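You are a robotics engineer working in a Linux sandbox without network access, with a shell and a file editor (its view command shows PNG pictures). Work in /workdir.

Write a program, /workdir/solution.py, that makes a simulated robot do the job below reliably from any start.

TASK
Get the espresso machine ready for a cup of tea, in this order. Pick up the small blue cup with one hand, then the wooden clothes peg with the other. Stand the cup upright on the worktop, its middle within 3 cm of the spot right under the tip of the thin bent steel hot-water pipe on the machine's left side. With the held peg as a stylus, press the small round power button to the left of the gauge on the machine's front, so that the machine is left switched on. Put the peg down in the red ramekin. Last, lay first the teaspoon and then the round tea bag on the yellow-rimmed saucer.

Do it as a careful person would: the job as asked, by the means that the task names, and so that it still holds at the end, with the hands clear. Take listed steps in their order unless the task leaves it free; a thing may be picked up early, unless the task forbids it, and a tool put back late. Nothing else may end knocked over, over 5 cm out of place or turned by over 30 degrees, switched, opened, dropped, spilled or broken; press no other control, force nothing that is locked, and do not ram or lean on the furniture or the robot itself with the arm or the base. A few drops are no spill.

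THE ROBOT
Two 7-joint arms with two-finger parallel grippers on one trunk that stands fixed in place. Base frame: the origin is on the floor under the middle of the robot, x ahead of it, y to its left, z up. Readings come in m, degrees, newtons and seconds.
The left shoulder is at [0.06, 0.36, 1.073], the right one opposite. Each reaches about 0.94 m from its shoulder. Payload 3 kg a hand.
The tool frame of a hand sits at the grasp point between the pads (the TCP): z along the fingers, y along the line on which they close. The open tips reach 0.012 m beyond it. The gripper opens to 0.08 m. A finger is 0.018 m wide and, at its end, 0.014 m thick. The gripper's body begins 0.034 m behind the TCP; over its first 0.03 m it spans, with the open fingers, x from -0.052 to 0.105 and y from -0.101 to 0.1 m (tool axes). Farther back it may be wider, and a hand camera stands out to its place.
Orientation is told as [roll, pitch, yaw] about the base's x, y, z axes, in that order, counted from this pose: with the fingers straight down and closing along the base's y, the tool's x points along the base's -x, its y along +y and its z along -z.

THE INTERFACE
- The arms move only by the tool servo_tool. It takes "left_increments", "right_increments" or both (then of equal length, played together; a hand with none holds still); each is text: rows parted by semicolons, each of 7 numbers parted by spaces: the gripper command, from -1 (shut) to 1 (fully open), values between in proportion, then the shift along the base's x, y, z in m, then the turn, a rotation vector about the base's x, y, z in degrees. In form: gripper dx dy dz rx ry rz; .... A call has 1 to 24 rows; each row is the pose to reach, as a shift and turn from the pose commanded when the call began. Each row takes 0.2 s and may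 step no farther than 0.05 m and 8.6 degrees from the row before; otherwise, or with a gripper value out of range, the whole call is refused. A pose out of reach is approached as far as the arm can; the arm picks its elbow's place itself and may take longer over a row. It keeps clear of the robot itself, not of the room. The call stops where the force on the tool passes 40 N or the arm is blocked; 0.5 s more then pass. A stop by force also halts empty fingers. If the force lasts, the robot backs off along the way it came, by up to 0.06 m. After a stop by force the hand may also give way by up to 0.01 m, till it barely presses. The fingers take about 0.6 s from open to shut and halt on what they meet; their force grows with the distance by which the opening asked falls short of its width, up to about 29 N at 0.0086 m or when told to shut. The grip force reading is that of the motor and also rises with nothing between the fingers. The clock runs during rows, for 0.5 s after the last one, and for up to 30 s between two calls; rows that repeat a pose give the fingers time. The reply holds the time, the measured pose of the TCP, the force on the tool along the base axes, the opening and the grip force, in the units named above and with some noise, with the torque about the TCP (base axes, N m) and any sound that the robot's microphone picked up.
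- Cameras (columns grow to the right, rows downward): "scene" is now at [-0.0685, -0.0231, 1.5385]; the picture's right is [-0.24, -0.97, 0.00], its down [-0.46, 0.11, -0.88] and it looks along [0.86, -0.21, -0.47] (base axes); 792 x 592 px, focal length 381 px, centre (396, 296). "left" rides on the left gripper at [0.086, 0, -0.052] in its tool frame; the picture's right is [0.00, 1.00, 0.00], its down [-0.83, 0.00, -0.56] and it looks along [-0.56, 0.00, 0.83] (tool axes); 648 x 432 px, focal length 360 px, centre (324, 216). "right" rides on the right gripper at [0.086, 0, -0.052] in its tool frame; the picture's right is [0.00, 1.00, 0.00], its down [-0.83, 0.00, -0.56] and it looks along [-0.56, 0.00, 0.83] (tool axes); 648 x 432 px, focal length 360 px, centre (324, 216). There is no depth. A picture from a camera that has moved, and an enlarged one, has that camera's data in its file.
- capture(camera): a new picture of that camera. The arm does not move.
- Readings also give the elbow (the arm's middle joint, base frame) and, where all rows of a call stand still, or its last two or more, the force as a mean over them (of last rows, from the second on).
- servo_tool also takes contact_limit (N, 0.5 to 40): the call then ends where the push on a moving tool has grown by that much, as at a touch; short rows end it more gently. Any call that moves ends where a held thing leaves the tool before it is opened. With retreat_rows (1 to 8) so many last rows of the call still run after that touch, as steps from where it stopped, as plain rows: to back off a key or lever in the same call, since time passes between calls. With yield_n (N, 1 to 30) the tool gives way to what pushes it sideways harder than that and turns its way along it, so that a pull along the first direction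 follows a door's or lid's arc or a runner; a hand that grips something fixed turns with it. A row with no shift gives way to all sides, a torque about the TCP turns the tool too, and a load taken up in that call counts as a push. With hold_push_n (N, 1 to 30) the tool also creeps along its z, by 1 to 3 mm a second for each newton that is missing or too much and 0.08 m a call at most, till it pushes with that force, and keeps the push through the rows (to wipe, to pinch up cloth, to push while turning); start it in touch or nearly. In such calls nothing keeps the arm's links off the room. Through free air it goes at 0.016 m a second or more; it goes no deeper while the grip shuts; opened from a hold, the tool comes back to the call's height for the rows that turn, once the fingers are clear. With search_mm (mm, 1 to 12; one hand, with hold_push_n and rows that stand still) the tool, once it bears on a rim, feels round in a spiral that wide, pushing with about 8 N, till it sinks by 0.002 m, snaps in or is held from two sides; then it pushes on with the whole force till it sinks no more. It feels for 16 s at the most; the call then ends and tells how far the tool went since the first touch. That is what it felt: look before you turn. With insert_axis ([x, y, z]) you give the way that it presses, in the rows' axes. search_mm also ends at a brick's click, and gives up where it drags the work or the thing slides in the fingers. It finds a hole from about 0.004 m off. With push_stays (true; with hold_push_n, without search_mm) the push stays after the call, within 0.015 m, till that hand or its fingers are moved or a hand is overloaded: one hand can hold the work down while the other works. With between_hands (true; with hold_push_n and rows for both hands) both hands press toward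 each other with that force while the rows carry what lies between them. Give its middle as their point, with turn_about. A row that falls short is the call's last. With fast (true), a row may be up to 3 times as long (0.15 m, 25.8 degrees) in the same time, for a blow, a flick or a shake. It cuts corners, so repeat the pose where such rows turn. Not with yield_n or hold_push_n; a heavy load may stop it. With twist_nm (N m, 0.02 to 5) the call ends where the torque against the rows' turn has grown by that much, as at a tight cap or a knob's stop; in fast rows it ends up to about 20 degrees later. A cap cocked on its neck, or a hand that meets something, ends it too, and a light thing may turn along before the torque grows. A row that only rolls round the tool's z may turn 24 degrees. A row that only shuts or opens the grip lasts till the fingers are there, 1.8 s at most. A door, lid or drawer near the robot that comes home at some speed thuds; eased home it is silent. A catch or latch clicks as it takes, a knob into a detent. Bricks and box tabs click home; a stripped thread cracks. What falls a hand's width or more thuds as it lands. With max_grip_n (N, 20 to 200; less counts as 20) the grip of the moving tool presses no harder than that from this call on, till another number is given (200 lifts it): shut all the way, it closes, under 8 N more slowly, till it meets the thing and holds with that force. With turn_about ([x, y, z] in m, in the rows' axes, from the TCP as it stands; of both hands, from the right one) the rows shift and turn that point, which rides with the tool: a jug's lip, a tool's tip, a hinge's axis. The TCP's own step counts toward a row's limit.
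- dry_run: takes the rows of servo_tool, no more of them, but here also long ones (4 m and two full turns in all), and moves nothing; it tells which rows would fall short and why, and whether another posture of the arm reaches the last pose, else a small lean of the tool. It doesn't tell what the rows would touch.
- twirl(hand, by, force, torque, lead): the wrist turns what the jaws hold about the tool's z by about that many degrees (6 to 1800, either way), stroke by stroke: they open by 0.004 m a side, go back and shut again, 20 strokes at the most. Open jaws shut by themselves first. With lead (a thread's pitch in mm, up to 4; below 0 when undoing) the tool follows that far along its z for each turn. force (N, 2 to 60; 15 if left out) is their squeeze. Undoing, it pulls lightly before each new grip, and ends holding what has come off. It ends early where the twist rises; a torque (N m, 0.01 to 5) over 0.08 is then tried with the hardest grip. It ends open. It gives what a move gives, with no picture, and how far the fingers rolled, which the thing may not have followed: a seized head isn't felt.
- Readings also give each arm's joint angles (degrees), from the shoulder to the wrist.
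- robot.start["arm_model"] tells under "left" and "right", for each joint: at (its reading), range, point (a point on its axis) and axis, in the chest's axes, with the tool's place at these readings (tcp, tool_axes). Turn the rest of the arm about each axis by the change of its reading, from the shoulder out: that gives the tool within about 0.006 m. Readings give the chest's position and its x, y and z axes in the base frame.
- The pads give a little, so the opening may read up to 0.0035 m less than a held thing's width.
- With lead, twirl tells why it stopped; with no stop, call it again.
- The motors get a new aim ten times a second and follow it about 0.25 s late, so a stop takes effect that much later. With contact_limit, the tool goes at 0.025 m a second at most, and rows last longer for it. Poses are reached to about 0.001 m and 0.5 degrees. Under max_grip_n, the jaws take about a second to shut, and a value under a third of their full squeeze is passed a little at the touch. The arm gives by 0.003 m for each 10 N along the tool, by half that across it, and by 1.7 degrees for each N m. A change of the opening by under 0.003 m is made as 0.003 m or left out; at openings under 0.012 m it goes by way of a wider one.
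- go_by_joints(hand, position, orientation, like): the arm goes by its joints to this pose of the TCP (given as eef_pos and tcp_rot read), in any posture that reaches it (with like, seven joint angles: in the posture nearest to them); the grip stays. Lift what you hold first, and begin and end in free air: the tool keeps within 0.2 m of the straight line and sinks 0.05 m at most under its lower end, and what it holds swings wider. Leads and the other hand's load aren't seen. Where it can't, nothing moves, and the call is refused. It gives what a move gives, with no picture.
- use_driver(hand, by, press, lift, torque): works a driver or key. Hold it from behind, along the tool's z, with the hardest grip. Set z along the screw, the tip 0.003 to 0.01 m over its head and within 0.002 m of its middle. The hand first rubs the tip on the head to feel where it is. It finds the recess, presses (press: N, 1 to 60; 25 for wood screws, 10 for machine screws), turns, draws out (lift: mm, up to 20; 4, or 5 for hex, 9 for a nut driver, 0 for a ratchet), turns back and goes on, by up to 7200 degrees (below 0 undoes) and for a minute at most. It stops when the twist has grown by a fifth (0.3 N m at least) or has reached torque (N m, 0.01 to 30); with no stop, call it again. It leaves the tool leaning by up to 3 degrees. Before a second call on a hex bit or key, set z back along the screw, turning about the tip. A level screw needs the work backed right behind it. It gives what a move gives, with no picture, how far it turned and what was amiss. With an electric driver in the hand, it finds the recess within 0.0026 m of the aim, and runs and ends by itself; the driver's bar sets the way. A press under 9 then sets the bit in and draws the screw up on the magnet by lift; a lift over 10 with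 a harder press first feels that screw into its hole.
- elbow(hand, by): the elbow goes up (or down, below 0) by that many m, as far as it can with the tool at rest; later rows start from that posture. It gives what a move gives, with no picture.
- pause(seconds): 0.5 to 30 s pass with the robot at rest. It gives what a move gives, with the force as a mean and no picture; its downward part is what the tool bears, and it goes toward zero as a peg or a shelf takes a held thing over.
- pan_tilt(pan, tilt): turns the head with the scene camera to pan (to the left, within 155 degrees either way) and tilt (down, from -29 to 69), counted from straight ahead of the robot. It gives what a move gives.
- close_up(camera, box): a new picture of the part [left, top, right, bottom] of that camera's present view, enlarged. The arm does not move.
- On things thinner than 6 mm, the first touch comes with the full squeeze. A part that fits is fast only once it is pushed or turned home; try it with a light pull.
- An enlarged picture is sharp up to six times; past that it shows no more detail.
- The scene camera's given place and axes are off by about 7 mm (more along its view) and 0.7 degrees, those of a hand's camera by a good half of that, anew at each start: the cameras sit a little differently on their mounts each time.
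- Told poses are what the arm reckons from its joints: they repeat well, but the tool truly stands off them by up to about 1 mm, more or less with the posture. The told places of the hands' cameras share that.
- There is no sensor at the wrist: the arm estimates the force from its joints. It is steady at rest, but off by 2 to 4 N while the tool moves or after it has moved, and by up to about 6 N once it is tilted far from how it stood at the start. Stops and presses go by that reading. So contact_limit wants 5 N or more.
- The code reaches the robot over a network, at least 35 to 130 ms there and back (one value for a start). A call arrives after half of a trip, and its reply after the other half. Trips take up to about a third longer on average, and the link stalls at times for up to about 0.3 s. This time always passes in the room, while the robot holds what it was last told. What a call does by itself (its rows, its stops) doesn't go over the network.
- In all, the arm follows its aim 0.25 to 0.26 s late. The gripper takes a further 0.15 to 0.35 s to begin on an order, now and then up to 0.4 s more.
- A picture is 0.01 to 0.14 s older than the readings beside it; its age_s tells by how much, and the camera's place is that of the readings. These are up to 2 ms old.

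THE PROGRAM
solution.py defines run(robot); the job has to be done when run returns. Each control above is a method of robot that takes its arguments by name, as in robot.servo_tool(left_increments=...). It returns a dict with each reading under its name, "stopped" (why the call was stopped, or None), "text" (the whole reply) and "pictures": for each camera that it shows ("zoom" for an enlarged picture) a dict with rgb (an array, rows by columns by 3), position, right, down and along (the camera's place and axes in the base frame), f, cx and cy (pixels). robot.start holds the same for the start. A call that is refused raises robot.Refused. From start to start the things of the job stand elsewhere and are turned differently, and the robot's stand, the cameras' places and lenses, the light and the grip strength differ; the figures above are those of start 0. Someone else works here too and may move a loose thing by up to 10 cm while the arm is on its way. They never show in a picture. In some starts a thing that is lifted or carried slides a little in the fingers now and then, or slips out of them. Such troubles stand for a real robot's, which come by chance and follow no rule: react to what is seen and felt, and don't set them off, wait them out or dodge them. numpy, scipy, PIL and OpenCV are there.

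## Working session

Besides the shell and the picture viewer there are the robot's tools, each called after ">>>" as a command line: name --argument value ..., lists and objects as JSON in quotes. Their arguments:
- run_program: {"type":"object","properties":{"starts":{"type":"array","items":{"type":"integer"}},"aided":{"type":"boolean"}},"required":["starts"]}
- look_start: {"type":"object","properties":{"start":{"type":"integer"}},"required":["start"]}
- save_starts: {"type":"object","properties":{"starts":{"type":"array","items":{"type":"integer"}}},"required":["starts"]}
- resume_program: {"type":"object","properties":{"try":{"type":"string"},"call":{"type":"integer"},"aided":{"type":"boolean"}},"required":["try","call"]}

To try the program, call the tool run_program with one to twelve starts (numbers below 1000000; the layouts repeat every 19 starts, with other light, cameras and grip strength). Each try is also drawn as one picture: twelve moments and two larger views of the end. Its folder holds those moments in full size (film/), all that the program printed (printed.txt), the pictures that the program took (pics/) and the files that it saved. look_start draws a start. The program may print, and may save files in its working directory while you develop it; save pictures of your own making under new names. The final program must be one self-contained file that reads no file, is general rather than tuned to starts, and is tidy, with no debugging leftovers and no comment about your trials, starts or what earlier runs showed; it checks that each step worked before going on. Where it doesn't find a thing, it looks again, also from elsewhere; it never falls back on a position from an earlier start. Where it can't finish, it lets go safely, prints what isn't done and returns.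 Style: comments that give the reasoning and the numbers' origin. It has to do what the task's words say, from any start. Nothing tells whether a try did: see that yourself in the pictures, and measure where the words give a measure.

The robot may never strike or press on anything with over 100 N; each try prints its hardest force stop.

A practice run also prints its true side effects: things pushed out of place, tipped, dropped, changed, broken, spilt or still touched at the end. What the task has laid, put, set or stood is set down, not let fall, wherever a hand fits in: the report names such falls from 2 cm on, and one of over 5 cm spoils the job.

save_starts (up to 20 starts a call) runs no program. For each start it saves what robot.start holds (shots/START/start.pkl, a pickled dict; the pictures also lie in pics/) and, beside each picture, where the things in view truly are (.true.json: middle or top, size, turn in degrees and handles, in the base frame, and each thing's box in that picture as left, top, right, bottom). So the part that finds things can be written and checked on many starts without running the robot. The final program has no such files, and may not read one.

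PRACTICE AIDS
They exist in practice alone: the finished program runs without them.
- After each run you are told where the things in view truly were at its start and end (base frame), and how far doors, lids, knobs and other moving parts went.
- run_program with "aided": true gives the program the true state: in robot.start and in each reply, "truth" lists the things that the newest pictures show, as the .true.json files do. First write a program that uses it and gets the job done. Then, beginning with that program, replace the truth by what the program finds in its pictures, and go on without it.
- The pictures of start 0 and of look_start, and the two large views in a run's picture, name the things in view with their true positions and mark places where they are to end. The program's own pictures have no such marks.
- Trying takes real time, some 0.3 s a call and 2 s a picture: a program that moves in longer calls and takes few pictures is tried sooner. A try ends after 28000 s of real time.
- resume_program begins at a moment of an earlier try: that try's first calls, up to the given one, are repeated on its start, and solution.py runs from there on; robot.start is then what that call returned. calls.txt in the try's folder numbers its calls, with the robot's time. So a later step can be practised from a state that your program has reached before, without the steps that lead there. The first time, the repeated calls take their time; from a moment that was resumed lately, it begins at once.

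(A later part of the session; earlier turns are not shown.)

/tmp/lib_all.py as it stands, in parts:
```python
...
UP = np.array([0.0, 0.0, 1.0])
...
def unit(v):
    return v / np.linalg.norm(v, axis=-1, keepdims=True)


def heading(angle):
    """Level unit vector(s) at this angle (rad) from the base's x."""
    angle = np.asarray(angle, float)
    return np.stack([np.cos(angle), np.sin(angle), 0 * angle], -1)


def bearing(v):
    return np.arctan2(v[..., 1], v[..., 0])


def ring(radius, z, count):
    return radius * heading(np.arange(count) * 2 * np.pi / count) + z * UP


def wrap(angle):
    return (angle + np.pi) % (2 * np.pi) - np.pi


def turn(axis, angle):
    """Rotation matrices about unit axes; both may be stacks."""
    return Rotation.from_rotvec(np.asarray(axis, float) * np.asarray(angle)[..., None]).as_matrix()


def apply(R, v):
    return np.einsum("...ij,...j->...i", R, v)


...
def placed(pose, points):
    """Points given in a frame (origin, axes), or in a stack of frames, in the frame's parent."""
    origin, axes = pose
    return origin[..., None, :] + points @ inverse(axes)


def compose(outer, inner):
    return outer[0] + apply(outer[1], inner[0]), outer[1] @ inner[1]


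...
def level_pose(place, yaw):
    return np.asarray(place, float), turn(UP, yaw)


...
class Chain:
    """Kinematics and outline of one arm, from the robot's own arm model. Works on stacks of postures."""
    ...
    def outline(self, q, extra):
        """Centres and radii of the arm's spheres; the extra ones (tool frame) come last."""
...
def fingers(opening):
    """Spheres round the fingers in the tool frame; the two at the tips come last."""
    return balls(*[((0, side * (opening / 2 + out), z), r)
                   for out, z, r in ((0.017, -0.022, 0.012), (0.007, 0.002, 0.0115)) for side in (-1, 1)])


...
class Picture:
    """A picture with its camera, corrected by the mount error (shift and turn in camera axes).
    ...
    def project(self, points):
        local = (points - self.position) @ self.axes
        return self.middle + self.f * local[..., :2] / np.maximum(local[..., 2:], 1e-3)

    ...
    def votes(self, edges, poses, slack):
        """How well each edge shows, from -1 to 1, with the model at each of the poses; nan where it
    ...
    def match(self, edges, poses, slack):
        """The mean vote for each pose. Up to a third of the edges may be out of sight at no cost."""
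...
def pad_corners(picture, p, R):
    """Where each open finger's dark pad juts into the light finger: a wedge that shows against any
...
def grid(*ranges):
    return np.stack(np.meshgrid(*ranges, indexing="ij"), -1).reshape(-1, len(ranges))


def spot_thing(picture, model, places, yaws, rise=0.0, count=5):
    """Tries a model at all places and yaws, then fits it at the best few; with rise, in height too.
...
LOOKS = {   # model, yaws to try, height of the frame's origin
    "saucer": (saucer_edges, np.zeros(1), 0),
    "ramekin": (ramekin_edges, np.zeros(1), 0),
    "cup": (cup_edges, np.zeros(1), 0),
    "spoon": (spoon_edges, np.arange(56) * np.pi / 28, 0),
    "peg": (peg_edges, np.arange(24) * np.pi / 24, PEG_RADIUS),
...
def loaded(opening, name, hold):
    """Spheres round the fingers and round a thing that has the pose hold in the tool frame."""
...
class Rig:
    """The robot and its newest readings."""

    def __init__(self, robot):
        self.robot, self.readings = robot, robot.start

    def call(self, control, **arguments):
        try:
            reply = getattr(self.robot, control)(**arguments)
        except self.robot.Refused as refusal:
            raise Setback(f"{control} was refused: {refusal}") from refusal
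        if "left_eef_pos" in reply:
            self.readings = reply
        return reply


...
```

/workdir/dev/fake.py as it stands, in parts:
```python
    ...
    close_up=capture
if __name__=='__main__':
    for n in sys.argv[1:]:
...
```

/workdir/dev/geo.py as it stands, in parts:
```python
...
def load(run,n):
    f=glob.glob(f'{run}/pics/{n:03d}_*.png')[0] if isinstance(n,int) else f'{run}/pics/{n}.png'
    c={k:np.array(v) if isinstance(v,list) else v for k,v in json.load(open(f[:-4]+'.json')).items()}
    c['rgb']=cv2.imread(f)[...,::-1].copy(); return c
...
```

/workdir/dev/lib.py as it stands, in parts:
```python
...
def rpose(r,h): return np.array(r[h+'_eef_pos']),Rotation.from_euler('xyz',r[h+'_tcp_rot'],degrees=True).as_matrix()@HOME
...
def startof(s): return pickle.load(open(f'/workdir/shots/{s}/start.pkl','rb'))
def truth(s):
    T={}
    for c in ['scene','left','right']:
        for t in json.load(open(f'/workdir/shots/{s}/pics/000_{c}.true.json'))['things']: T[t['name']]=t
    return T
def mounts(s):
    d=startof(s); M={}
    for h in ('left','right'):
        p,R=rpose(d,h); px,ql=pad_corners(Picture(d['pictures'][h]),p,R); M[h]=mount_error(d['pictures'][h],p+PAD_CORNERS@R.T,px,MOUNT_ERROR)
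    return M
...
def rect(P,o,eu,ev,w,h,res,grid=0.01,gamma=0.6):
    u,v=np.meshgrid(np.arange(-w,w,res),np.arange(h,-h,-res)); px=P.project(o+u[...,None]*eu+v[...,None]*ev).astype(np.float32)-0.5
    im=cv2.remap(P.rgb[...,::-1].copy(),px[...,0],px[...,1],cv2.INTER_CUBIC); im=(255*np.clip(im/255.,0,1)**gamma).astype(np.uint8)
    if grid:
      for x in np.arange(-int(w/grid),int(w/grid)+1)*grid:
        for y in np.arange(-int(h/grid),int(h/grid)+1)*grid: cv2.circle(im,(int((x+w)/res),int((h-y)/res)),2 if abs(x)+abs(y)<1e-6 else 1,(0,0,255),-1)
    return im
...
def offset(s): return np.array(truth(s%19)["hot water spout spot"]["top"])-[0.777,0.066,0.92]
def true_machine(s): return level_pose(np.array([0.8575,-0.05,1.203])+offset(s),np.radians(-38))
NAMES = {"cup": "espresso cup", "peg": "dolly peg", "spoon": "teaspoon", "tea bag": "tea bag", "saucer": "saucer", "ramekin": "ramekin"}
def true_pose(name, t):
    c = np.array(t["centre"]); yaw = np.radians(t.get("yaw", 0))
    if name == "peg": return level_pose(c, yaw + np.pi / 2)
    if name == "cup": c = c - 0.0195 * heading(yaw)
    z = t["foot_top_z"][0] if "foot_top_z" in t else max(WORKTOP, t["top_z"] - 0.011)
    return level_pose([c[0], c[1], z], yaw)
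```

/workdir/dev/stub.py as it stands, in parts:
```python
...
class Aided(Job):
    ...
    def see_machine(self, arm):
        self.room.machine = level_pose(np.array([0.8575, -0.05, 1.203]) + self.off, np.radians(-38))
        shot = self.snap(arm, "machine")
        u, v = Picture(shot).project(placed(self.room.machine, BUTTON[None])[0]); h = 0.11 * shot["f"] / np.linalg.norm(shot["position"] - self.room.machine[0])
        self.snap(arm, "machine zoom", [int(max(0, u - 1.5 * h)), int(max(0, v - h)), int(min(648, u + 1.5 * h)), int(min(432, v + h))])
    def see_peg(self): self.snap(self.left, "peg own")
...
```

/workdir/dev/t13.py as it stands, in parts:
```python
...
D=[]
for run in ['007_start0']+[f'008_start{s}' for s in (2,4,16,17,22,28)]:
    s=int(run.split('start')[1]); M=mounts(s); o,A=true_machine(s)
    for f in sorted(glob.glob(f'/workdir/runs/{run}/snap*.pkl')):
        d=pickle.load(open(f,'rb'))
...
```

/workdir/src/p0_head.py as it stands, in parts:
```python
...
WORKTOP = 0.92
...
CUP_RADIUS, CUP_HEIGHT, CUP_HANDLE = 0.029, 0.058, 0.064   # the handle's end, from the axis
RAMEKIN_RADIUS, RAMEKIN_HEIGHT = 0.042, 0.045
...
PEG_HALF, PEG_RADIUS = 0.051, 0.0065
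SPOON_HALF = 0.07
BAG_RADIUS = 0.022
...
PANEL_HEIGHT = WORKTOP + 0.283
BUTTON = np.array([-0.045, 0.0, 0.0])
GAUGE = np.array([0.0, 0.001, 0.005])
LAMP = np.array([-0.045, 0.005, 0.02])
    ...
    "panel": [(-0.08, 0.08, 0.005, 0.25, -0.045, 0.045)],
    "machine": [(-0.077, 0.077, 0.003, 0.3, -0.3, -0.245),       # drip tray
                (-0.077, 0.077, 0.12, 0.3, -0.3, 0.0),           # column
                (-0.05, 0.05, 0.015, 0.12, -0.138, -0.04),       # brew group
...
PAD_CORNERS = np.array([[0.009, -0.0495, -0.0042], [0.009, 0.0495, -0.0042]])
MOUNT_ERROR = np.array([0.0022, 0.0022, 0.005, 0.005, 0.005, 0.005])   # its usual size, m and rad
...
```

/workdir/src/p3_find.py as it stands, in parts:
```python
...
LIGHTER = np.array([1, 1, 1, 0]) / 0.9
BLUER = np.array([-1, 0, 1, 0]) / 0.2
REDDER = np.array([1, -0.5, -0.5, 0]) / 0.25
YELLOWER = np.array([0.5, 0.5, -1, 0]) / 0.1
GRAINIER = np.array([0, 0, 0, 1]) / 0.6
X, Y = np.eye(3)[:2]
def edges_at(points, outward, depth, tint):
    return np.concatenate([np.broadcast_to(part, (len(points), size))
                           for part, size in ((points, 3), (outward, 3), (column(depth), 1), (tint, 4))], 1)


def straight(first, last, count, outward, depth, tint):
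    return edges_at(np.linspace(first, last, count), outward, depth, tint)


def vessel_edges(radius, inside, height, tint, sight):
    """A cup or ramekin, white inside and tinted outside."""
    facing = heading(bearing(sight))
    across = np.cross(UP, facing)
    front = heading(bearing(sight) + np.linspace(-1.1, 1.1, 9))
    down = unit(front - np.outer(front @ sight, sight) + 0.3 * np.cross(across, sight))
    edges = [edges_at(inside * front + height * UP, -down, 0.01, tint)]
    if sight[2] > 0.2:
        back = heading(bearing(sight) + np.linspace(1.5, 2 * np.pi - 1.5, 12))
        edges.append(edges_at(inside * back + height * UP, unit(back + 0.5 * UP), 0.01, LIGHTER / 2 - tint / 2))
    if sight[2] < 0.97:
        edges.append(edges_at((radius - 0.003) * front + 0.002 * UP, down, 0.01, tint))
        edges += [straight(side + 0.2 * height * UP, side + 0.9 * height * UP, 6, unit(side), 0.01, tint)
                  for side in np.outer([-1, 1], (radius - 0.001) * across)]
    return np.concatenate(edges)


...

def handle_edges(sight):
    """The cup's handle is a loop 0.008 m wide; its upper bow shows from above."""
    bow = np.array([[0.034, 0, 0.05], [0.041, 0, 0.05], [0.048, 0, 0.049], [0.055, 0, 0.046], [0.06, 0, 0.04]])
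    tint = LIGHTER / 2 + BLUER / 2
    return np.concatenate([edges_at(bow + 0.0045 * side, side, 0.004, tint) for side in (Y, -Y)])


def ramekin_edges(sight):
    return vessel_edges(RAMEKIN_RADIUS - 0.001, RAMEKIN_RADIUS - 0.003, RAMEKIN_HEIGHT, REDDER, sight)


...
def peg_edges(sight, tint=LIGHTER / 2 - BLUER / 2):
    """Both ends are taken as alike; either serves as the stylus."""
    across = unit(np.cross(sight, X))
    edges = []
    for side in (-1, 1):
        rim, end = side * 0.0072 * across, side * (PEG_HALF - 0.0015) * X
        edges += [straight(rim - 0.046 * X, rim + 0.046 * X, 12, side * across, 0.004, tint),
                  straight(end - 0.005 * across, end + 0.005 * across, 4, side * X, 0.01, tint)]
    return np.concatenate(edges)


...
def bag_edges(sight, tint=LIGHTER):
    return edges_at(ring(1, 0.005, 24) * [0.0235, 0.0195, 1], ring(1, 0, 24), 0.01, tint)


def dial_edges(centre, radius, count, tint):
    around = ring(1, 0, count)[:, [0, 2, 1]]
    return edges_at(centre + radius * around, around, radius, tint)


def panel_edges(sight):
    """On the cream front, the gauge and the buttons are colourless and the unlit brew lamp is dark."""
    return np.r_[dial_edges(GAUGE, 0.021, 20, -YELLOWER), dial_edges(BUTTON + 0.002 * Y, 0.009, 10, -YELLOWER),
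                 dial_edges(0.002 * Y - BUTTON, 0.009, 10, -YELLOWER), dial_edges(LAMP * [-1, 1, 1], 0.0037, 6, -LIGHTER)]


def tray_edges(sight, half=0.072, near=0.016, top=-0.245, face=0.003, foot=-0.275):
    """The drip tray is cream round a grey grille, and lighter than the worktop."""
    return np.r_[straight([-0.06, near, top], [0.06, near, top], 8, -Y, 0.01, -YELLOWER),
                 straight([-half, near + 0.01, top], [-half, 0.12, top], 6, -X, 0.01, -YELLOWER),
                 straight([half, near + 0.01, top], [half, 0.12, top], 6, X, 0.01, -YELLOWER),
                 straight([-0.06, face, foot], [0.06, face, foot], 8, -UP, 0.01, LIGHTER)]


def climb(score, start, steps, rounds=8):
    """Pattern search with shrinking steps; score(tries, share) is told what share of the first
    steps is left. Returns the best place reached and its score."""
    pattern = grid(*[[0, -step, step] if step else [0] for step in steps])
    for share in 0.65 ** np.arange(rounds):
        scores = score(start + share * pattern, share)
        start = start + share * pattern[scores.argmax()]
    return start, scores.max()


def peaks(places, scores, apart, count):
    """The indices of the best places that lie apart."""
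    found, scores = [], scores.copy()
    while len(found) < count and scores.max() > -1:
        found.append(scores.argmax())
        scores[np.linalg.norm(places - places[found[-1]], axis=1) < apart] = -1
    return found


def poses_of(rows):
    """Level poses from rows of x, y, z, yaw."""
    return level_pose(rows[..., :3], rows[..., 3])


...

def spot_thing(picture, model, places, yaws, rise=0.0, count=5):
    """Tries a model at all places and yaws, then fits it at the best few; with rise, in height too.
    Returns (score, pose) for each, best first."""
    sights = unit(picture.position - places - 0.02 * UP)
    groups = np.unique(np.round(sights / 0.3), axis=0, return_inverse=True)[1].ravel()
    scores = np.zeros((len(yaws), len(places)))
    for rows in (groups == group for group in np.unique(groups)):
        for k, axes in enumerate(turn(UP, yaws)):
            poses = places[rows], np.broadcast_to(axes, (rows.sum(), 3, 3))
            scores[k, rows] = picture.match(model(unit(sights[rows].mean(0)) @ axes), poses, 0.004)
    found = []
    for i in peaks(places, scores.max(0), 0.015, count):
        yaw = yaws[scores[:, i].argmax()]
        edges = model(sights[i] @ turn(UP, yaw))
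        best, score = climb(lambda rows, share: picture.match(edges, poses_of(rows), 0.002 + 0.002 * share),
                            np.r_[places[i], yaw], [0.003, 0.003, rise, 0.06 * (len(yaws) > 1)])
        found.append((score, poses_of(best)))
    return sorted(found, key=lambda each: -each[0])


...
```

```bash
cd /workdir/dev; cat >> lib.py <<'E'
def hidden_of(d,chains,loads=None):
    out=[]
    for h in ('left','right'):
        ex=loaded(d[h+'_opening'],*loads[h]) if loads and loads[h][0] else fingers(d[h+'_opening'])
        c,r=chains[h].outline(np.radians(d[h+'_joint angles'])[None],ex); out.append(np.c_[c[0],r])
    return np.concatenate(out)
def draw(P,E,pose,slack=0.003,size=256,half=None):
    v=P.votes(E,(pose[0][None],pose[1][None]),slack)[0]; px=P.project(placed(pose,E[:,:3]))
    c=(px.min(0)+px.max(0))/2; h=half or np.ptp(px,axis=0).max()*0.7+5; k=size/2/h
    im=cv2.warpAffine(np.ascontiguousarray(P.rgb[...,::-1]),np.array([[k,0,size/2-k*(c[0]-.5)],[0,k,size/2-k*(c[1]-.5)]]),(size,size),flags=cv2.INTER_CUBIC)
    im=(255*(im/255.)**0.7).astype(np.uint8)
    for p,x in zip(px,v): cv2.circle(im,tuple(np.clip((p-c)*k+size/2,-999,9999).astype(int)),2,(255,0,255) if np.isnan(x) else (0,255,0) if x>0.5 else (0,255,255) if x>0 else (0,0,255),-1)
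    return im
def sheet(ims,cols,name='m1.png'):
    ims=list(ims)
    while len(ims)%cols: ims.append(0*ims[0])
    cv2.imwrite('/workdir/dev/'+name,np.vstack([np.hstack(ims[i:i+cols]) for i in range(0,len(ims),cols)]))
E
cat > t14.py <<'E'
from lib import *
ims=[]
for name,ss in (('ramekin',(0,3,5,35,7,38)),('cup',(0,4,5,35,7,38)),('spoon',(4,5,29,38,23,10)),('peg',(0,31,6,29,12,19))):
    for s in ss:
        d=startof(s); M=mounts(s); T=truth(s); ch={h:Chain(d,h) for h in ('left','right')}
        P=Picture(d['pictures']['right'],M['right'],hidden_of(d,ch)); tp=true_pose(name,T[NAMES[name]]); model,yaws,z=LOOKS[name]
        sc,pose=spot_thing(P,model,tp[0]+grid([-0.004,0,0.004],[-0.004,0,0.004],[0]),np.array([bearing(tp[1][:,0])]*(2 if len(yaws)>1 else 1)))[0]
        im=draw(P,model(unit(P.position-pose[0])@pose[1]),pose); cv2.putText(im,f'{s} {sc:.2f}',(3,14),0,0.5,(0,255,255)); ims.append(im)
sheet(ims,6)
E
python3 t14.py
```

```text
(no output)
```

View /workdir/dev/m1.png

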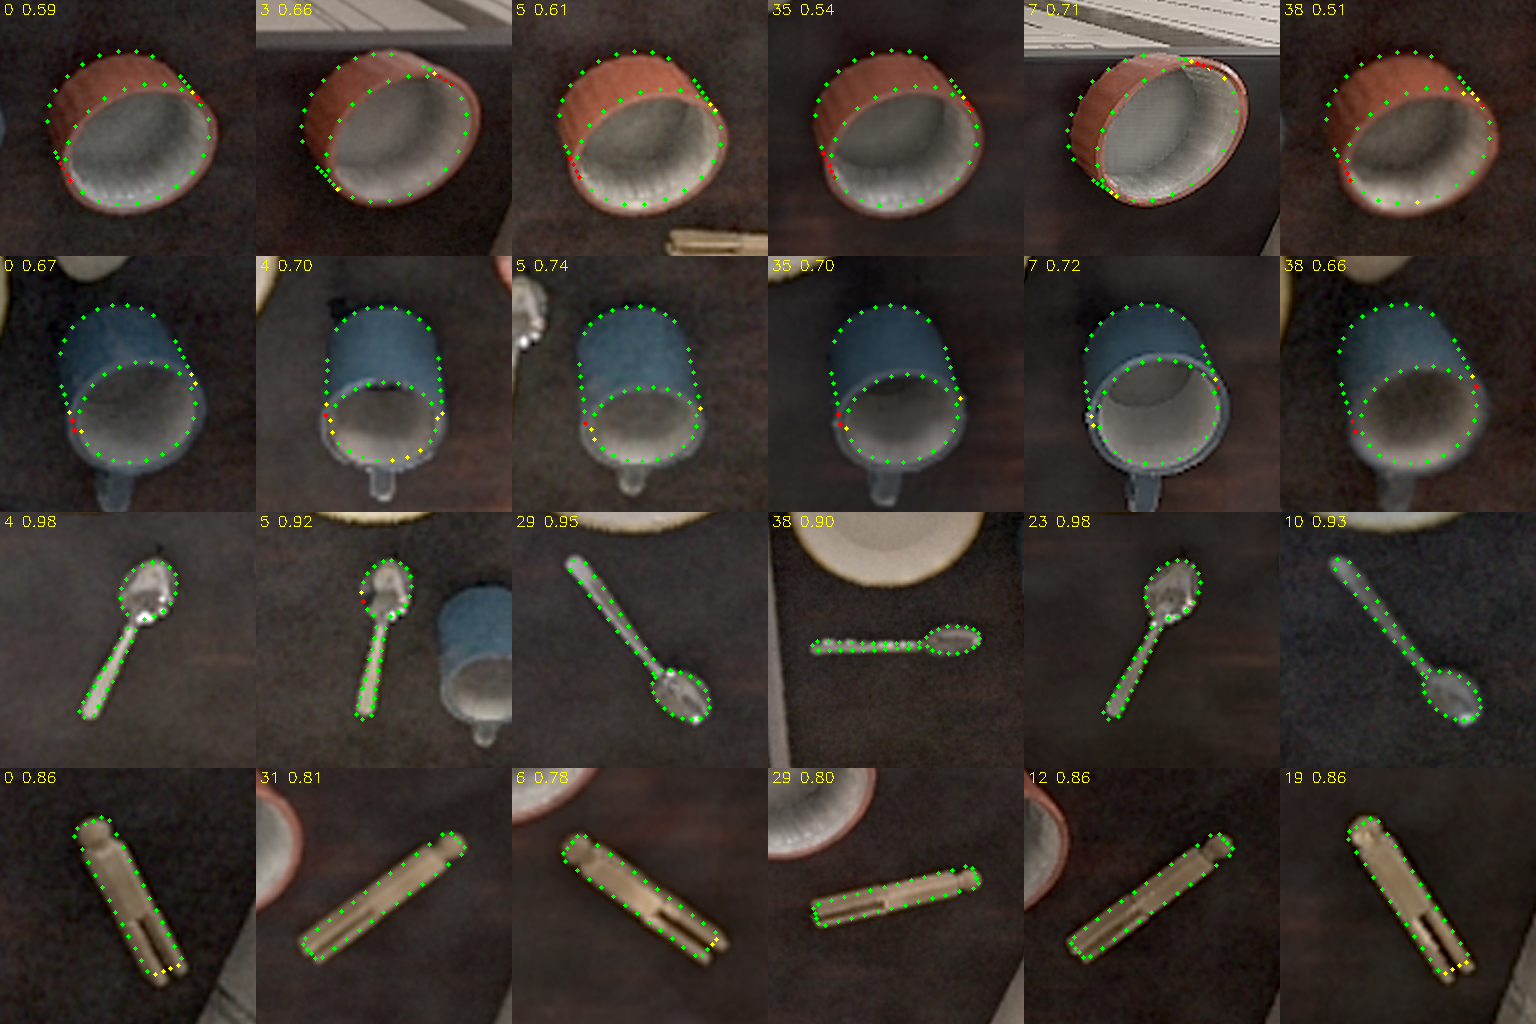

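```bash
cd /workdir; python3 - <<'E'
s=open('src/p3_find.py').read()
i=s.index('def climb('); j=s.index('def peaks(')
s=s[:i]+'''def climb(score, start, steps):
    """Pattern search, with steps that shrink where no neighbour is better; score(tries, share) is
    told what share of the first steps is left. Returns the best place reached and its score."""
    pattern = grid(*[[0, -step, step] if step else [0] for step in steps])
    for share in 0.5 ** np.arange(5):
        for _ in range(6):
            scores = score(start + share * pattern, share)
            start = start + share * pattern[scores.argmax()]
            if not scores.argmax():
                break
    return start, scores.max()


'''+s[j:]
i=s.index('def peaks('); j=s.index('def poses_of(')
s=s[:i]+s[j:]
i=s.index('def spot_thing('); j=s.index('LOOKS =')
s=s[:i]+'''def spot_thing(picture, model, places, yaws, rise=0.0, count=8):
    """Tries a model at all places and yaws, then fits it at the best few that differ; with rise,
    in height too. Returns (score, pose) for each, best first."""
    sights = unit(picture.position - places - 0.02 * UP)
    groups = np.unique(np.round(sights / 0.3), axis=0, return_inverse=True)[1].ravel()
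    scores = np.zeros((len(yaws), len(places)))
    for rows in (groups == group for group in np.unique(groups)):
        for k, axes in enumerate(turn(UP, yaws)):
            poses = places[rows], np.broadcast_to(axes, (rows.sum(), 3, 3))
            scores[k, rows] = picture.match(model(unit(sights[rows].mean(0)) @ axes), poses, 0.005)
    found = []
    while len(found) < count and scores.max() > 0.1:
        k, i = np.unravel_index(scores.argmax(), scores.shape)
        scores[np.ix_(np.abs(wrap(yaws - yaws[k])) < 1, np.linalg.norm(places - places[i], axis=1) < 0.015)] = 0
        edges = model(sights[i] @ turn(UP, yaws[k]))
        best, score = climb(lambda rows, share: picture.match(edges, poses_of(rows), 0.002 + 0.002 * share),
                            np.r_[places[i], yaws[k]], [0.003, 0.003, rise, 0.05 * (len(yaws) > 1)])
        found.append((score, poses_of(best)))
    return sorted(found, key=lambda each: -each[0])


'''+s[j:]
i=s.index('def vessel_edges('); j=s.index('def handle_edges(')
s=s[:i]+'''def vessel_edges(foot, wall, inside, height, tint, sight):
    """A cup or ramekin, white inside and tinted outside, from its radii. The steeper the sight,
    the more of the opening shows and the less of the wall."""
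    across = heading(bearing(sight) + np.pi / 2)
    front = heading(bearing(sight) + np.linspace(-1.1, 1.1, 9))
    down = unit(front - np.outer(front @ sight, sight) + 0.3 * np.cross(across, sight))
    edges = [edges_at(inside * front + height * UP, -down, 0.01, tint)]
    if sight[2] > 0.2:
        back = heading(bearing(sight) + np.linspace(1.5, 2 * np.pi - 1.5, 12))
        edges.append(edges_at(inside * back + height * UP, unit(back + 0.5 * UP), 0.01, LIGHTER / 2 - tint / 2))
    if sight[2] < 0.97:
        edges.append(edges_at(foot * front + 0.002 * UP, down, 0.01, tint))
    if sight[2] < 0.85:
        top = height - 0.005 - 0.015 * np.tan(np.arcsin(sight[2]))
        edges += [straight(wall * side + 0.008 * UP, wall * side + top * UP, 6, side, 0.01, tint)
                  for side in (across, -across)]
    return np.concatenate(edges)


def cup_edges(sight):
    return vessel_edges(0.026, 0.028, 0.0255, CUP_HEIGHT, BLUER, sight)


'''+s[j:]
s=s.replace("vessel_edges(RAMEKIN_RADIUS - 0.001, RAMEKIN_RADIUS - 0.003, RAMEKIN_HEIGHT, REDDER, sight)","vessel_edges(0.038, 0.04, 0.039, RAMEKIN_HEIGHT, REDDER, sight)")
open('src/p3_find.py','w').write(s)
E
cd dev; cat > t15.py <<'E'
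from lib import *
import warnings; warnings.simplefilter('ignore')
RUNS=['007_start0']+[f'008_start{s}' for s in (2,4,16,17,22,28)]
def data(name,tags,starts=range(0,39,4)):
    D=[]
    for s in starts:
        d=startof(s); ch={h:Chain(d,h) for h in ('left','right')}
        D.append([Picture(d['pictures']['right'],mounts(s)['right'],hidden_of(d,ch)),true_pose(name,truth(s)[NAMES[name]]) if name in NAMES else None])
    for run in RUNS:
        s=int(run.split('start')[1]); M=mounts(s); d0=startof(s); ch={h:Chain(d0,h) for h in ('left','right')}
        for f in sorted(glob.glob(f'/workdir/runs/{run}/snap*.pkl')):
            d=pickle.load(open(f,'rb'))
            if d['tag'] in tags and (name not in NAMES or NAMES[name] in d['truth']):
                pose=true_pose(name,d['truth'][NAMES[name]]) if name in NAMES else true_machine(s)
                if name in NAMES and pose[0][2]>WORKTOP+0.007-0.005*(name!='peg'): continue
                D.append([Picture(d['shot'],M[d['side']],hidden_of(d['readings'],ch,d['loads'])),pose])
    return D
def tune(name,D,model,par,steps,n=4):
    rng=np.random.default_rng(0); par=np.array(par); rows=[np.r_[p[0],bearing(p[1][:,0])] for P,p in D]
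    sights=[unit(P.position-p[0]-0.02*UP)@p[1] for P,p in D]
    for it in range(n):
        out=[climb(lambda r,sh:P.match(model(si,*par),poses_of(r),0.002+0.002*sh),row,steps) for (P,p),row,si in zip(D,rows,sights)]
        rows=[o[0] for o in out]
        f=lambda q: np.mean([P.match(model(si,*q),poses_of(row[None]),0.002)[0] for (P,p),row,si in zip(D,rows,sights)])
        best=f(par)
        for i in range(80):
            q=par+rng.normal(size=len(par))*0.002*rng.random()*(rng.random(len(par))<0.4); v=f(q)
            if v>best: best,par=v,q
    print(name,round(best,3),par,'min',np.sort([o[1] for o in out])[:4].round(2))
    e=np.array([1000*(r[:3]-p[0])@p[1] for r,(P,p) in zip(rows,D)]); print('  mean',e.mean(0).round(1),'last',e[-14:].mean(0).round(1),e[-14:].std(0).round(1))
    return par,rows
if __name__=='__main__':
    tune('cup',data('cup',['confirm cup']),lambda si,a,b,c,h:vessel_edges(a,b,c,h,BLUER,si),[0.026,0.028,0.0255,0.058],[.003,.003,0,0])
    tune('ramekin',data('ramekin',['confirm ramekin']),lambda si,a,b,c,h:vessel_edges(a,b,c,h,REDDER,si),[0.038,0.04,0.039,0.045],[.003,.003,0,0])
    def pm(sight,r,L,w):
        across = unit(np.cross(sight, X)); edges = []; tint=LIGHTER / 2 - BLUER / 2
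        for side in (-1, 1):
            rim, end = side * r * across, side * L * X
            edges += [straight(rim - 0.046 * X, rim + 0.046 * X, 12, side * across, 0.004, tint), straight(end - w * across, end + w * across, 4, side * X, 0.01, tint)]
        return np.concatenate(edges)
    tune('peg',data('peg',['confirm peg']),pm,[0.0072,0.053,0.005],[.003,.003,0,0.05])
    tune('tea bag',data('tea bag',['confirm tea bag']),lambda si,a,b:edges_at(ring(1, 0.005, 24) * [a, b, 1], ring(1, 0, 24), 0.01, LIGHTER),[0.0235,0.0195],[.003,.003,0,0.3])
    def mm(si,gy,gz,gr,bx,by,br,lx,ly,lz):
        return np.r_[dial_edges(np.array([0,gy,gz]), gr, 20, -YELLOWER), dial_edges(np.array([-bx,by,0]), br, 10, -YELLOWER),dial_edges(np.array([bx,by,0]), br, 10, -YELLOWER), dial_edges(np.array([lx,ly,lz]), 0.0037, 6, -LIGHTER)]
    D=data('machine',['machine','machine zoom'],[])
    rng=np.random.default_rng(0); par=np.array([0.001,0.005,0.021,0.045,0.002,0.009,0.045,0.005,0.02])
    # the machine stays at its true pose; each camera may turn a little
    turns=[np.zeros(3) for _ in D]
    def posed(P,p,t):
        Rm=turn(np.c_[t[:,:2],0*t[:,0]]@P.axes.T,1.0); return P.position+apply(Rm,p[0]-P.position),Rm@p[1]
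    for it in range(4):
        turns=[climb(lambda r,sh:P.match(mm(0,*par),posed(P,p,r),0.0015+0.002*sh),t,[0.01,0.01,0])[0] for (P,p),t in zip(D,turns)]
        f=lambda q: np.mean([P.match(mm(0,*q),posed(P,p,t[None]),0.0015)[0] for (P,p),t in zip(D,turns)]); best=f(par)
        for i in range(150):
            q=par+rng.normal(size=9)*0.002*rng.random()*(rng.random(9)<0.3); v=f(q)
            if v>best: best,par=v,q
        print(best,par)
E
time python3 t15.py
```

```text
cup 0.842 [0.0276 0.029  0.0263 0.0583] min [0.41 0.48 0.76 0.81]
  mean [0.7 0.5 0. ] last [0.8 0.7 0. ] [1.7 1.4 0. ]
ramekin 0.823 [0.0394 0.0414 0.0391 0.0458] min [0.67 0.75 0.79 0.8 ]
  mean [-0.3 -0.6  0. ] last [ 0.2 -0.1  0. ] [3.1 2.8 0. ]
peg 0.915 [0.0079 0.0528 0.0048] min [0.87 0.89 0.9  0.9 ]
  mean [-0.4  0.7  0. ] last [-0.8  0.1  0. ] [2.1 1.3 0. ]
tea bag 0.998 [0.0249 0.0204] min [0.99 1.   1.   1.  ]
  mean [-0.   0.1  0. ] last [-0.1  0.2  0. ] [1.6 1.2 0. ]
0.8931400583397527 [0.0019 0.0053 0.0218 0.0452 0.0009 0.0088 0.0449 0.0046 0.0198]
0.8949017909743032 [0.0018 0.0053 0.0218 0.045  0.0009 0.0088 0.0449 0.0048 0.0198]
0.895195406169378 [0.0019 0.0053 0.0218 0.045  0.0009 0.0088 0.0451 0.0048 0.0197]
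0.8951932816278367 [0.0019 0.0053 0.0218 0.045  0.0009 0.0088 0.0452 0.0048 0.0197]
real	0m26.465s
user	0m25.193s
sys	0m1.255s
```

```bash
cd /workdir; python3 - <<'E'
s=open('src/p3_find.py').read()
s=s.replace("vessel_edges(0.026, 0.028, 0.0255, CUP_HEIGHT","vessel_edges(0.0275, CUP_RADIUS, 0.026, CUP_HEIGHT").replace("vessel_edges(0.038, 0.04, 0.039,","vessel_edges(0.0395, 0.0415, 0.039,")
s=s.replace("side * 0.0072 * across, side * (PEG_HALF - 0.0015) * X","side * 0.0078 * across, side * 0.053 * X").replace("[0.0235, 0.0195, 1]","[0.0245, 0.02, 1]")
s=s.replace("dial_edges(GAUGE, 0.021, 20, -YELLOWER), dial_edges(BUTTON + 0.002 * Y, 0.009, 10","dial_edges(GAUGE, 0.0218, 20, -YELLOWER), dial_edges(BUTTON + 0.001 * Y, 0.0088, 10").replace("dial_edges(0.002 * Y - BUTTON, 0.009,","dial_edges(0.001 * Y - BUTTON, 0.0088,")
open('src/p3_find.py','w').write(s)
E
sed -i 's/^GAUGE = .*/GAUGE = np.array([0.0, 0.002, 0.005])/' src/p0_head.py
cd dev; cat > t16.py <<'E'
from t15 import *
D=data('machine',['machine'],[])
E=panel_edges(None)
rows=[climb(lambda r,sh:P.match(E,poses_of(r),0.002+0.002*sh),np.r_[p[0],np.radians(-38)],[0.003,0.003,0.003,0])[0] for P,p in D]
def posed(P,p,t):
    Rm=turn(np.c_[t[:,:2],0*t[:,0]]@P.axes.T,1.0); return P.position+apply(Rm,p[0]-P.position),Rm@p[1]
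ts=[climb(lambda r,sh:P.match(E,posed(P,p,r),0.0015+0.002*sh),np.zeros(3),[0.01,0.01,0])[0] for P,p in D]
ims=[]
for i in (0,1,3,6,7,10,13,16):
    P,p=D[i]; q=posed(P,p,ts[i][None]); q=(q[0][0],q[1][0]); P.rgb=P.rgb.astype(np.float32)
    ims.append(rect(P,q[0]-0.2403*UP+0.06*q[1][:,1],q[1][:,0],q[1][:,1],0.12,0.12,0.24/380,0.02)[:380,:380])
sheet(ims,4)
E
python3 t16.py
```

```text
(no output)
```

View /workdir/dev/m1.png

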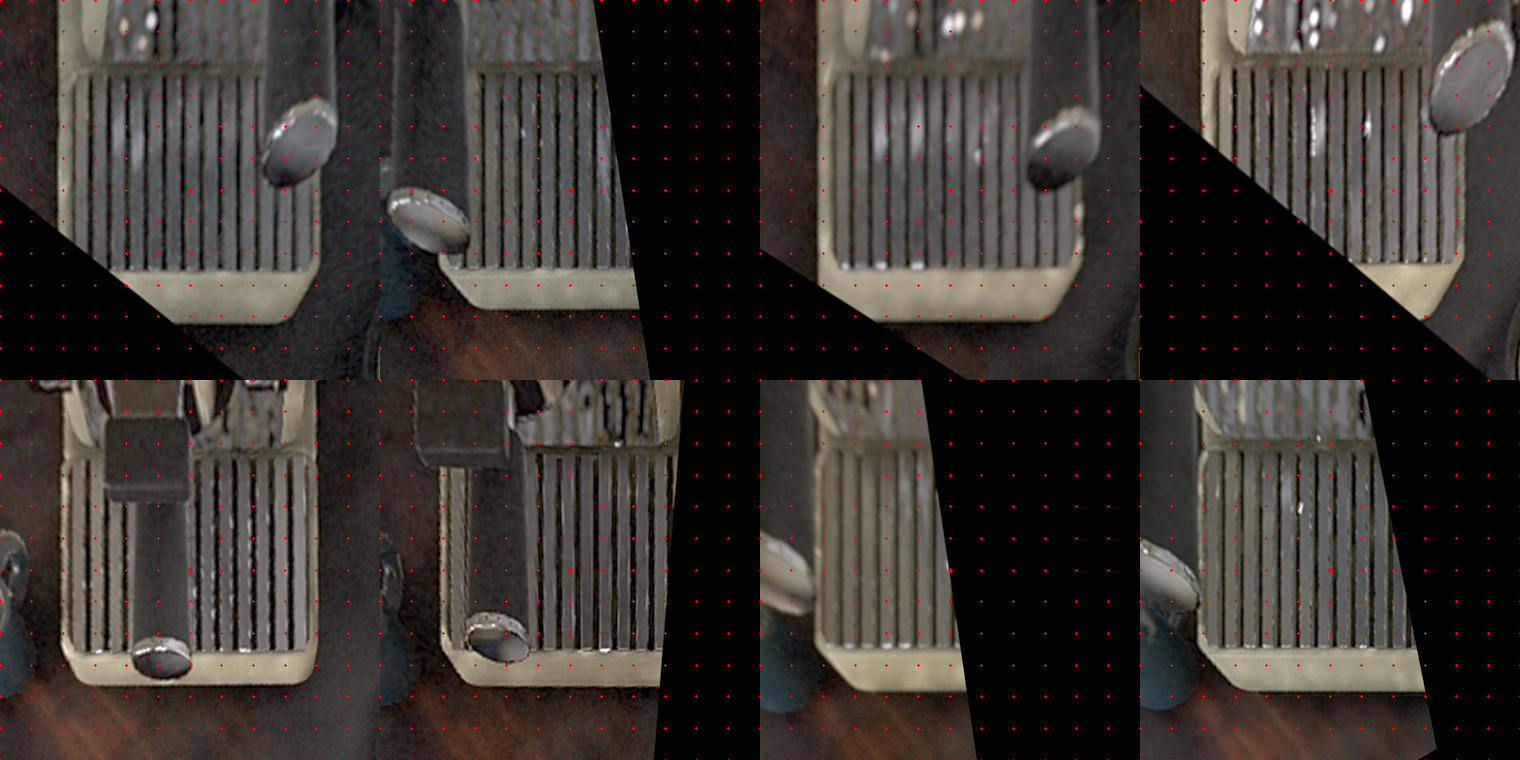

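```bash
cd /workdir; sed -i 's/(-0.077, 0.077, 0.003, 0.3, -0.3, -0.245), /(-0.082, 0.082, 0.003, 0.3, -0.3, -0.239), /; s/(-0.077, 0.077, 0.12, 0.3, -0.3, 0.0),  /(-0.082, 0.082, 0.12, 0.3, -0.3, 0.0),  /' src/p0_head.py; cd dev; cat > t17.py <<'E'
from t15 import *
BUT=np.array([BUTTON,-BUTTON])
for run in RUNS:
    s=int(run.split('start')[1]); M=mounts(s); d0=startof(s); off=offset(s); o,A=true_machine(s); T=truth(s)
    p,R=rpose(d0,'right'); px0,_=pad_corners(Picture(d0['pictures']['right']),p,R)
    S=[]; line=run[4:].ljust(8)
    for f in sorted(glob.glob(f'/workdir/runs/{run}/snap*.pkl')):
        d=pickle.load(open(f,'rb'))
        if d['tag']!='machine' or len(S)==2: continue
        P=Picture(d['shot'],M['right']); t=time.time()
        pl=grid(np.arange(0.65,1.0,0.005)+off[0],np.arange(-0.318,0.235,0.005)+off[1],[PANEL_HEIGHT])
        F=spot_thing(P,panel_edges,pl,np.arange(-1.5,0.3,0.15),0.003); sc,pose=F[0]
        oth=max([a for a,b in F if np.linalg.norm(b[0]-o)>0.03]+[0])
        line+=f' | {sc:.2f}/{oth:.2f} {np.degrees(bearing(pose[1][:,0]))+38:.1f} {(1000*(pose[0]-o)@A).round(1)}'
        S.append((d['shot'],P.project(placed(pose,BUT))))
    def miss(v):
        m=v[:6]*MOUNT_ERROR; mach=level_pose([v[6],v[7],PANEL_HEIGHT],v[8])
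        return np.concatenate([v[:6],(Picture(d0['pictures']['right'],m).project(p+PAD_CORNERS@R.T)-px0).ravel()/1.5]+[(Picture(sh,m).project(placed(mach,BUT))-px).ravel()/0.4 for sh,px in S])
    r=optimize.least_squares(miss,np.r_[np.zeros(6),pose[0][:2],bearing(pose[1][:,0])]); v=r.x
    line+=f' => {(1000*(np.r_[v[6:8],PANEL_HEIGHT]-o)@A).round(1)[:2]} {np.degrees(v[8])+38:.1f} chi {2*r.cost:.1f}'
    print(line)
    for m in (0*M['right'],M['right'],v[:6]*MOUNT_ERROR):
        P=Picture(d0['pictures']['right'],m); e=[]
        for name,(model,yaws,z) in LOOKS.items():
            tp=true_pose(name,T[NAMES[name]])
            sc,pose=spot_thing(P,model,tp[0]+grid([-0.004,0,0.004],[-0.004,0,0.004],[0]),np.array([bearing(tp[1][:,0])]*(2 if len(yaws)>1 else 1)))[0]
            e.append(1000*(pose[0]-tp[0])[:2])
        print('     ',np.mean(e,0).round(1),np.std(e,0).round(1),end='')
    print()
E
python3 t17.py
```

```text
start0   | 0.88/0.51 -1.6 [ 0.2  1.8 -3.4] | 0.92/0.43 -0.5 [ 3.6 -0.6  1.3] => [-0.1  1.6] 0.6 chi 12.8
      [-9.1 -6.1] [1.3 2.9]      [-5.8 -1.8] [1.2 0.9]      [-0.8  1.1] [1.  0.9]
start2   | 0.88/0.47 0.0 [-0.1 -1.2  0. ] | 0.90/0.00 -0.3 [ 3.5 -1.1  0.8] => [0.2 2.5] 0.9 chi 13.7
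      [-2.1 -7.8] [1.3 1.6]      [-1.3  1. ] [1.1 1.1]      [0.5 3.7] [1.2 1.2]
start4   | 0.85/0.47 0.9 [-0.6  1.1  2.4] | 0.92/0.49 0.2 [-0.6 -0.8  2.8] => [0.  3.4] 0.5 chi 16.8
      [ 6.6 -2.2] [3.6 1.2]      [7.1 1.6] [3.2 1.3]      [2.2 1. ] [2.5 0.8]
start16  | 0.86/0.39 -1.2 [ 1.5  3.5 -2.6] | 0.94/0.52 -0.5 [ 3.5 -1.6 -0.2] => [ 1.7 -0.4] -0.1 chi 4.1
      [-0.9 -4.9] [1.1 0.8]      [-0.5 -2.1] [1.2 0.7]      [ 3.  -2.7] [1.6 0.6]
start17  | 0.86/0.49 -0.7 [ 0.1 -0.6  0.8] | 0.92/0.30 -1.4 [ 2.  -4.4  2.2] => [-0.8  1.1] 0.4 chi 8.1
      [-0.1 -2.7] [2.3 0.9]      [ 1.6 -0.3] [1.3 0.6]      [-0.   1.4] [1.3 0.5]
start22  | 0.85/0.40 -2.6 [ 1.9  3.1 -2.6] | 0.94/0.41 -1.9 [ 3.8 -6.2  3. ] => [-0.7 -0.2] 0.3 chi 11.1
      [-3.5 -4.1] [1.2 2.9]      [-3.  -3.7] [0.8 1. ]      [-2.1  0.9] [0.5 1. ]
start28  | 0.88/0.48 -0.3 [-0.6 -0.9  0.4] | 0.94/0.00 1.1 [-2.3  3.   0.2] => [-0.8  0.2] -0.1 chi 3.2
      [-2.9 -4.4] [1.  1.4]      [ 0.1 -0.3] [1.2 0.3]      [-0.5  0.6] [1.3 0.3]
```

```bash
cd /workdir; python3 - <<'E'
s=open('src/p3_find.py').read()
i=s.index('def tray_edges('); j=s.index('def climb(')
s=s[:i]+'''def leaning_peg_edges(sight):
    """The peg as it comes to rest in the ramekin, its upper end toward x."""
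    slope = turn(Y, -PEG_SLOPE)
    edges = peg_edges(sight @ slope, WARMER)
    edges[:, :6] = (edges[:, :6].reshape(-1, 3) @ slope.T).reshape(-1, 6)
    return edges


'''+s[j:]
s=s.replace("GRAINIER = ","WARMER = np.array([0.5, 0.5, -1, 0]) / 0.15\nGRAINIER = ")
s=s.replace('''LOOKS =''','''def worktop_edges(picture):
    """The front of the dark worktop, the cabinet on its left and the hob on its right: the lines
    beyond which it gets lighter, close by and farther off. None where one of them doesn't show."""

    def border(first, last, outward, offsets):
        edges = straight(np.r_[first, WORKTOP], np.r_[last, WORKTOP], 40, outward, 1, -LIGHTER)
        poses = level_pose(np.outer(offsets, np.abs(outward)), 0 * offsets)
        scores = sum(picture.match(edges, poses, slack) for slack in (0.002, 0.005, 0.012, 0.025)) / 4
        print("border", round(scores.max(), 2), round(scores[np.abs(offsets - offsets[scores.argmax()]) > 0.025].max(), 2), end=" ")
        return offsets[scores.argmax()] if scores.max() > 0.4 else np.nan
    front = border([0, -0.25], [0, 0.1], -X, np.arange(0.35, 0.75, 0.001))
    wall = border([front + 0.02, 0], [front + 0.25, 0], Y, np.arange(0.0, 0.5, 0.001))
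    hob = border([front + 0.08, 0], [front + 0.35, 0], -Y, np.arange(-0.55, -0.1, 0.001))
    return front, wall, hob


def slipped(hold, rows):
    """A hold after slips along the pads (tool x and z) and a swivel between them."""
    return compose((rows[:, [0]] * X + rows[:, [1]] * UP, turn(Y, rows[:, 2])), hold)


def peg_hold(pictures, tool, hold):
    """Fits the hold on the peg to pictures of it. Returns the hold and how well each picture shows it."""
    pose = compose(tool, hold)
    models = [peg_edges(unit(picture.position - pose[0]) @ pose[1], WARMER) for picture in pictures]

    def scores(rows, slack):
        return np.array([picture.match(edges, compose(tool, slipped(hold, rows)), slack)
                         for picture, edges in zip(pictures, models)])

    def score(rows, share):
        return scores(rows, 0.002 + 0.002 * share).sum(0) - np.linalg.norm(rows * [5, 5, 0.2], axis=1)
    tries = grid(np.arange(-6, 7) * 0.003, np.arange(-6, 7) * 0.003, np.arange(-12, 13) * 0.05)
    best = climb(score, tries[score(tries, 1).argmax()], [0.002, 0.002, 0.03])[0][None]
    place, axes = slipped(hold, best)
    return (place[0], axes[0]), scores(best, 0.002)[:, 0]


def lamp_glow(picture, machine):
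    """Near 1 where the lamp over the power button is lighter than the panel, near -1 where it is dark."""
    return picture.match(dial_edges(LAMP, 0.0037, 12, 2 * LIGHTER), (machine[0][None], machine[1][None]), 0.003)[0]


LOOKS =''')
open('src/p3_find.py','w').write(s)
E
sed -i 's/^SPOON_HALF/PEG_SLOPE = 0.58                      # rad, with one end on the ramekin'"'"'s floor and resting on its rim\nSPOON_HALF/' src/p0_head.py
cd dev; cat > t18.py <<'E'
from t15 import *
for s in list(range(0,19,2))+list(range(20,39,2)):
    d=startof(s); ch={h:Chain(d,h) for h in ('left','right')}; off=offset(s)
    P=Picture(d['pictures']['right'],mounts(s)['right'],hidden_of(d,ch))
    e=np.array(worktop_edges(P)); print(s,(1000*(e-off[[0,1,1]]-[0.495,0.235,-0.318])).round())
ims=[]
for run in RUNS:
    s=int(run.split('start')[1]); M=mounts(s); d0=startof(s); ch={h:Chain(d0,h) for h in ('left','right')}
    S=[pickle.load(open(f,'rb')) for f in sorted(glob.glob(f'/workdir/runs/{run}/snap*.pkl'))]
    for i,d in enumerate(S):
        if d['tag']=='machine':
            P=Picture(d['shot'],M['right'],hidden_of(d['readings'],ch)); o,A=true_machine(s)
            sc,pose=spot_thing(P,panel_edges,o[None],np.radians([-38,-38]),0.003)[0]; print('lamp %.2f'%lamp_glow(P,pose),end=' ')
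        if d['tag']=='peg own':
            r=S[i-2] if S[i-1]['tag']=='machine zoom' else S[i-1]
            Ps=[Picture(x['shot'],M[x['side']],hidden_of(x['readings'],ch)) for x in (r,d)]
            tool=rpose(d['readings'],'left'); h0=d['loads']['left'][1]
            h,sc=peg_hold(Ps,tool,h0); t=d['truth'].get('dolly peg') or r['truth'].get('dolly peg')
            c=(np.array(t['centre'])-tool[0])@tool[1]
            print(run,i+1,sc.round(2),'true',(1000*(c-h0[0])).round(1),'found',(1000*(h[0]-h0[0])).round(1),'swivel %.1f'%np.degrees(Rotation.from_matrix(h[1]@h0[1].T).as_rotvec()[1]))
            if S[i-1]['tag']!='machine zoom' or S[i+1]['tag']=='machine':
              pose=compose(tool,h)
              for P in Ps: ims.append(draw(P,peg_edges(unit(P.position-pose[0])@pose[1],WARMER),pose,0.002,192))
sheet(ims,8)
E
python3 t18.py
```

```text
border 0.94 0.46 border 1.0 0.52 border 0.96 0.56 0 [ -4. -10.  -8.]
border 0.95 0.23 border 0.76 0.52 border 0.94 0.54 2 [-14.   6.  -6.]
border 0.99 0.65 border 1.0 0.56 border 0.95 0.52 4 [-16.  -3.  -8.]
border 0.99 0.33 border 1.0 0.54 border 0.96 0.55 6 [-18.  -2.  -2.]
border 0.82 0.33 border 1.0 0.53 border 0.74 0.47 8 [-9. -3. -6.]
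border 0.94 0.24 border 1.0 0.51 border 0.94 0.5 10 [-11.  -7.  -9.]
border 0.96 0.3 border 1.0 0.54 border 0.93 0.47 12 [ -9.  -6. -10.]
border 0.73 0.23 border 0.56 0.5 border 0.67 0.44 14 [-19.  27. -10.]
border 0.95 0.31 border 1.0 0.41 border 0.92 0.48 16 [-4. -9. -9.]
border 0.95 0.38 border 0.99 0.52 border 0.81 0.47 18 [ 0. -4. -9.]
border 0.96 0.33 border 1.0 0.53 border 0.93 0.49 20 [-15.  -5.  -6.]
border 0.96 0.26 border 1.0 0.59 border 0.97 0.54 22 [-15. -11.  -9.]
border 0.98 0.37 border 1.0 0.54 border 0.95 0.48 24 [-17.  -9.  -9.]
border 0.97 0.36 border 0.83 0.29 border 0.93 0.53 26 [  1. -14.  -8.]
border 0.94 0.39 border 0.97 0.54 border 0.91 0.53 28 [-5. -5. -8.]
border 0.97 0.29 border 0.99 0.54 border 0.94 0.51 30 [-17.  -6.  -6.]
border 0.94 0.39 border 1.0 0.59 border 0.93 0.5 32 [-4. -3. -7.]
border 0.96 0.19 border 0.96 0.39 border 0.97 0.57 34 [ -5. -10.  -8.]
border 0.95 0.27 border 0.98 0.42 border 0.77 0.56 36 [-5. -2. -4.]
border 0.98 0.5 border 0.99 0.49 border 0.96 0.55 38 [ 1. -5. -5.]
lamp -1.00 lamp -1.00 007_start0 14 [0.56 0.35] true [ 0.5 -0.9 -0. ] found [-1.9 -0.   1.3] swivel -2.2
lamp 1.00 007_start0 17 [0.57 0.39] true [ 1.8 -1.4 -0.4] found [-3.4  0.   2.1] swivel -2.8
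007_start0 19 [0.61 0.33] true [ 0.5 -0.4  0.2] found [-9.1  0.   4.9] swivel -1.7
lamp -1.00 lamp -1.00 008_start2 14 [0.8  0.25] true [-2.7  0.4  1.5] found [-7.3  0.   3.7] swivel 1.4
lamp 1.00 008_start2 17 [0.79 0.24] true [-2.8  0.6  2. ] found [-5.7  0.   2.8] swivel 2.0
008_start2 19 [0.25 0.62] true [-3.2 -0.4  1.8] found [20.8  0.  13.8] swivel 33.4
lamp -1.00 lamp -1.00 008_start4 15 [0.75 0.46] true [ 1.2  0.3 -0. ] found [ 1.7  0.  -0.6] swivel -0.3
lamp 1.00 008_start4 18 [0.7 0.4] true [ 0.4  0.3 -0.9] found [ 1.8  0.  -1.4] swivel 0.0
008_start4 21 [0.71 0.42] true [ 1.   0.6 -0.9] found [ 2.4  0.  -0.9] swivel 0.0
lamp -1.00 lamp -1.00 008_start16 14 [0.76 0.86] true [ 0.2  0.6 -0.4] found [-2.2  0.   3.6] swivel 1.1
lamp 1.00 008_start16 17 [0.7  0.86] true [ 0.6  0.5 -0.6] found [-2.4 -0.   1.1] swivel -2.6
008_start16 19 [0.6  0.65] true [1.7 0.7 0.7] found [0.1 0.  2.8] swivel -0.9
lamp -1.00 lamp -1.00 008_start17 14 [0.67 0.72] true [ 1.6 -0.1 -0.5] found [ 5.   0.  -0.7] swivel 3.7
lamp 1.00 008_start17 17 [0.71 0.7 ] true [ 1.3 -0.4  0.3] found [ 3.7  0.  -0.7] swivel 3.7
008_start17 19 [0.66 0.8 ] true [-0.2  0.7  1.9] found [ 5.3 -0.   2. ] swivel -0.6
lamp -1.00 lamp -1.00 008_start22 16 [0.7  0.41] true [-0.3  0.2  3.2] found [3. 0. 3.] swivel 3.7
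lamp 1.00 008_start22 19 [0.67 0.36] true [-0.5  0.3  3. ] found [3.6 0.  3.3] swivel 3.7
008_start22 21 [0.41 0.38] true [-0.4  0.2  3. ] found [1.1 0.  4.9] swivel 4.6
lamp -1.00 lamp -1.00 008_start28 14 [0.7  0.28] true [ 1.6 -0.4  2. ] found [-0.6  0.   3.5] swivel 0.0
lamp 1.00 008_start28 17 [0.77 0.32] true [ 0.9 -0.7  1.9] found [-0.3  0.   2.8] swivel 0.1
008_start28 19 [0.2  0.61] true [ 1.6 -0.   1.7] found [14.7  0.  13.8] swivel 27.9
```

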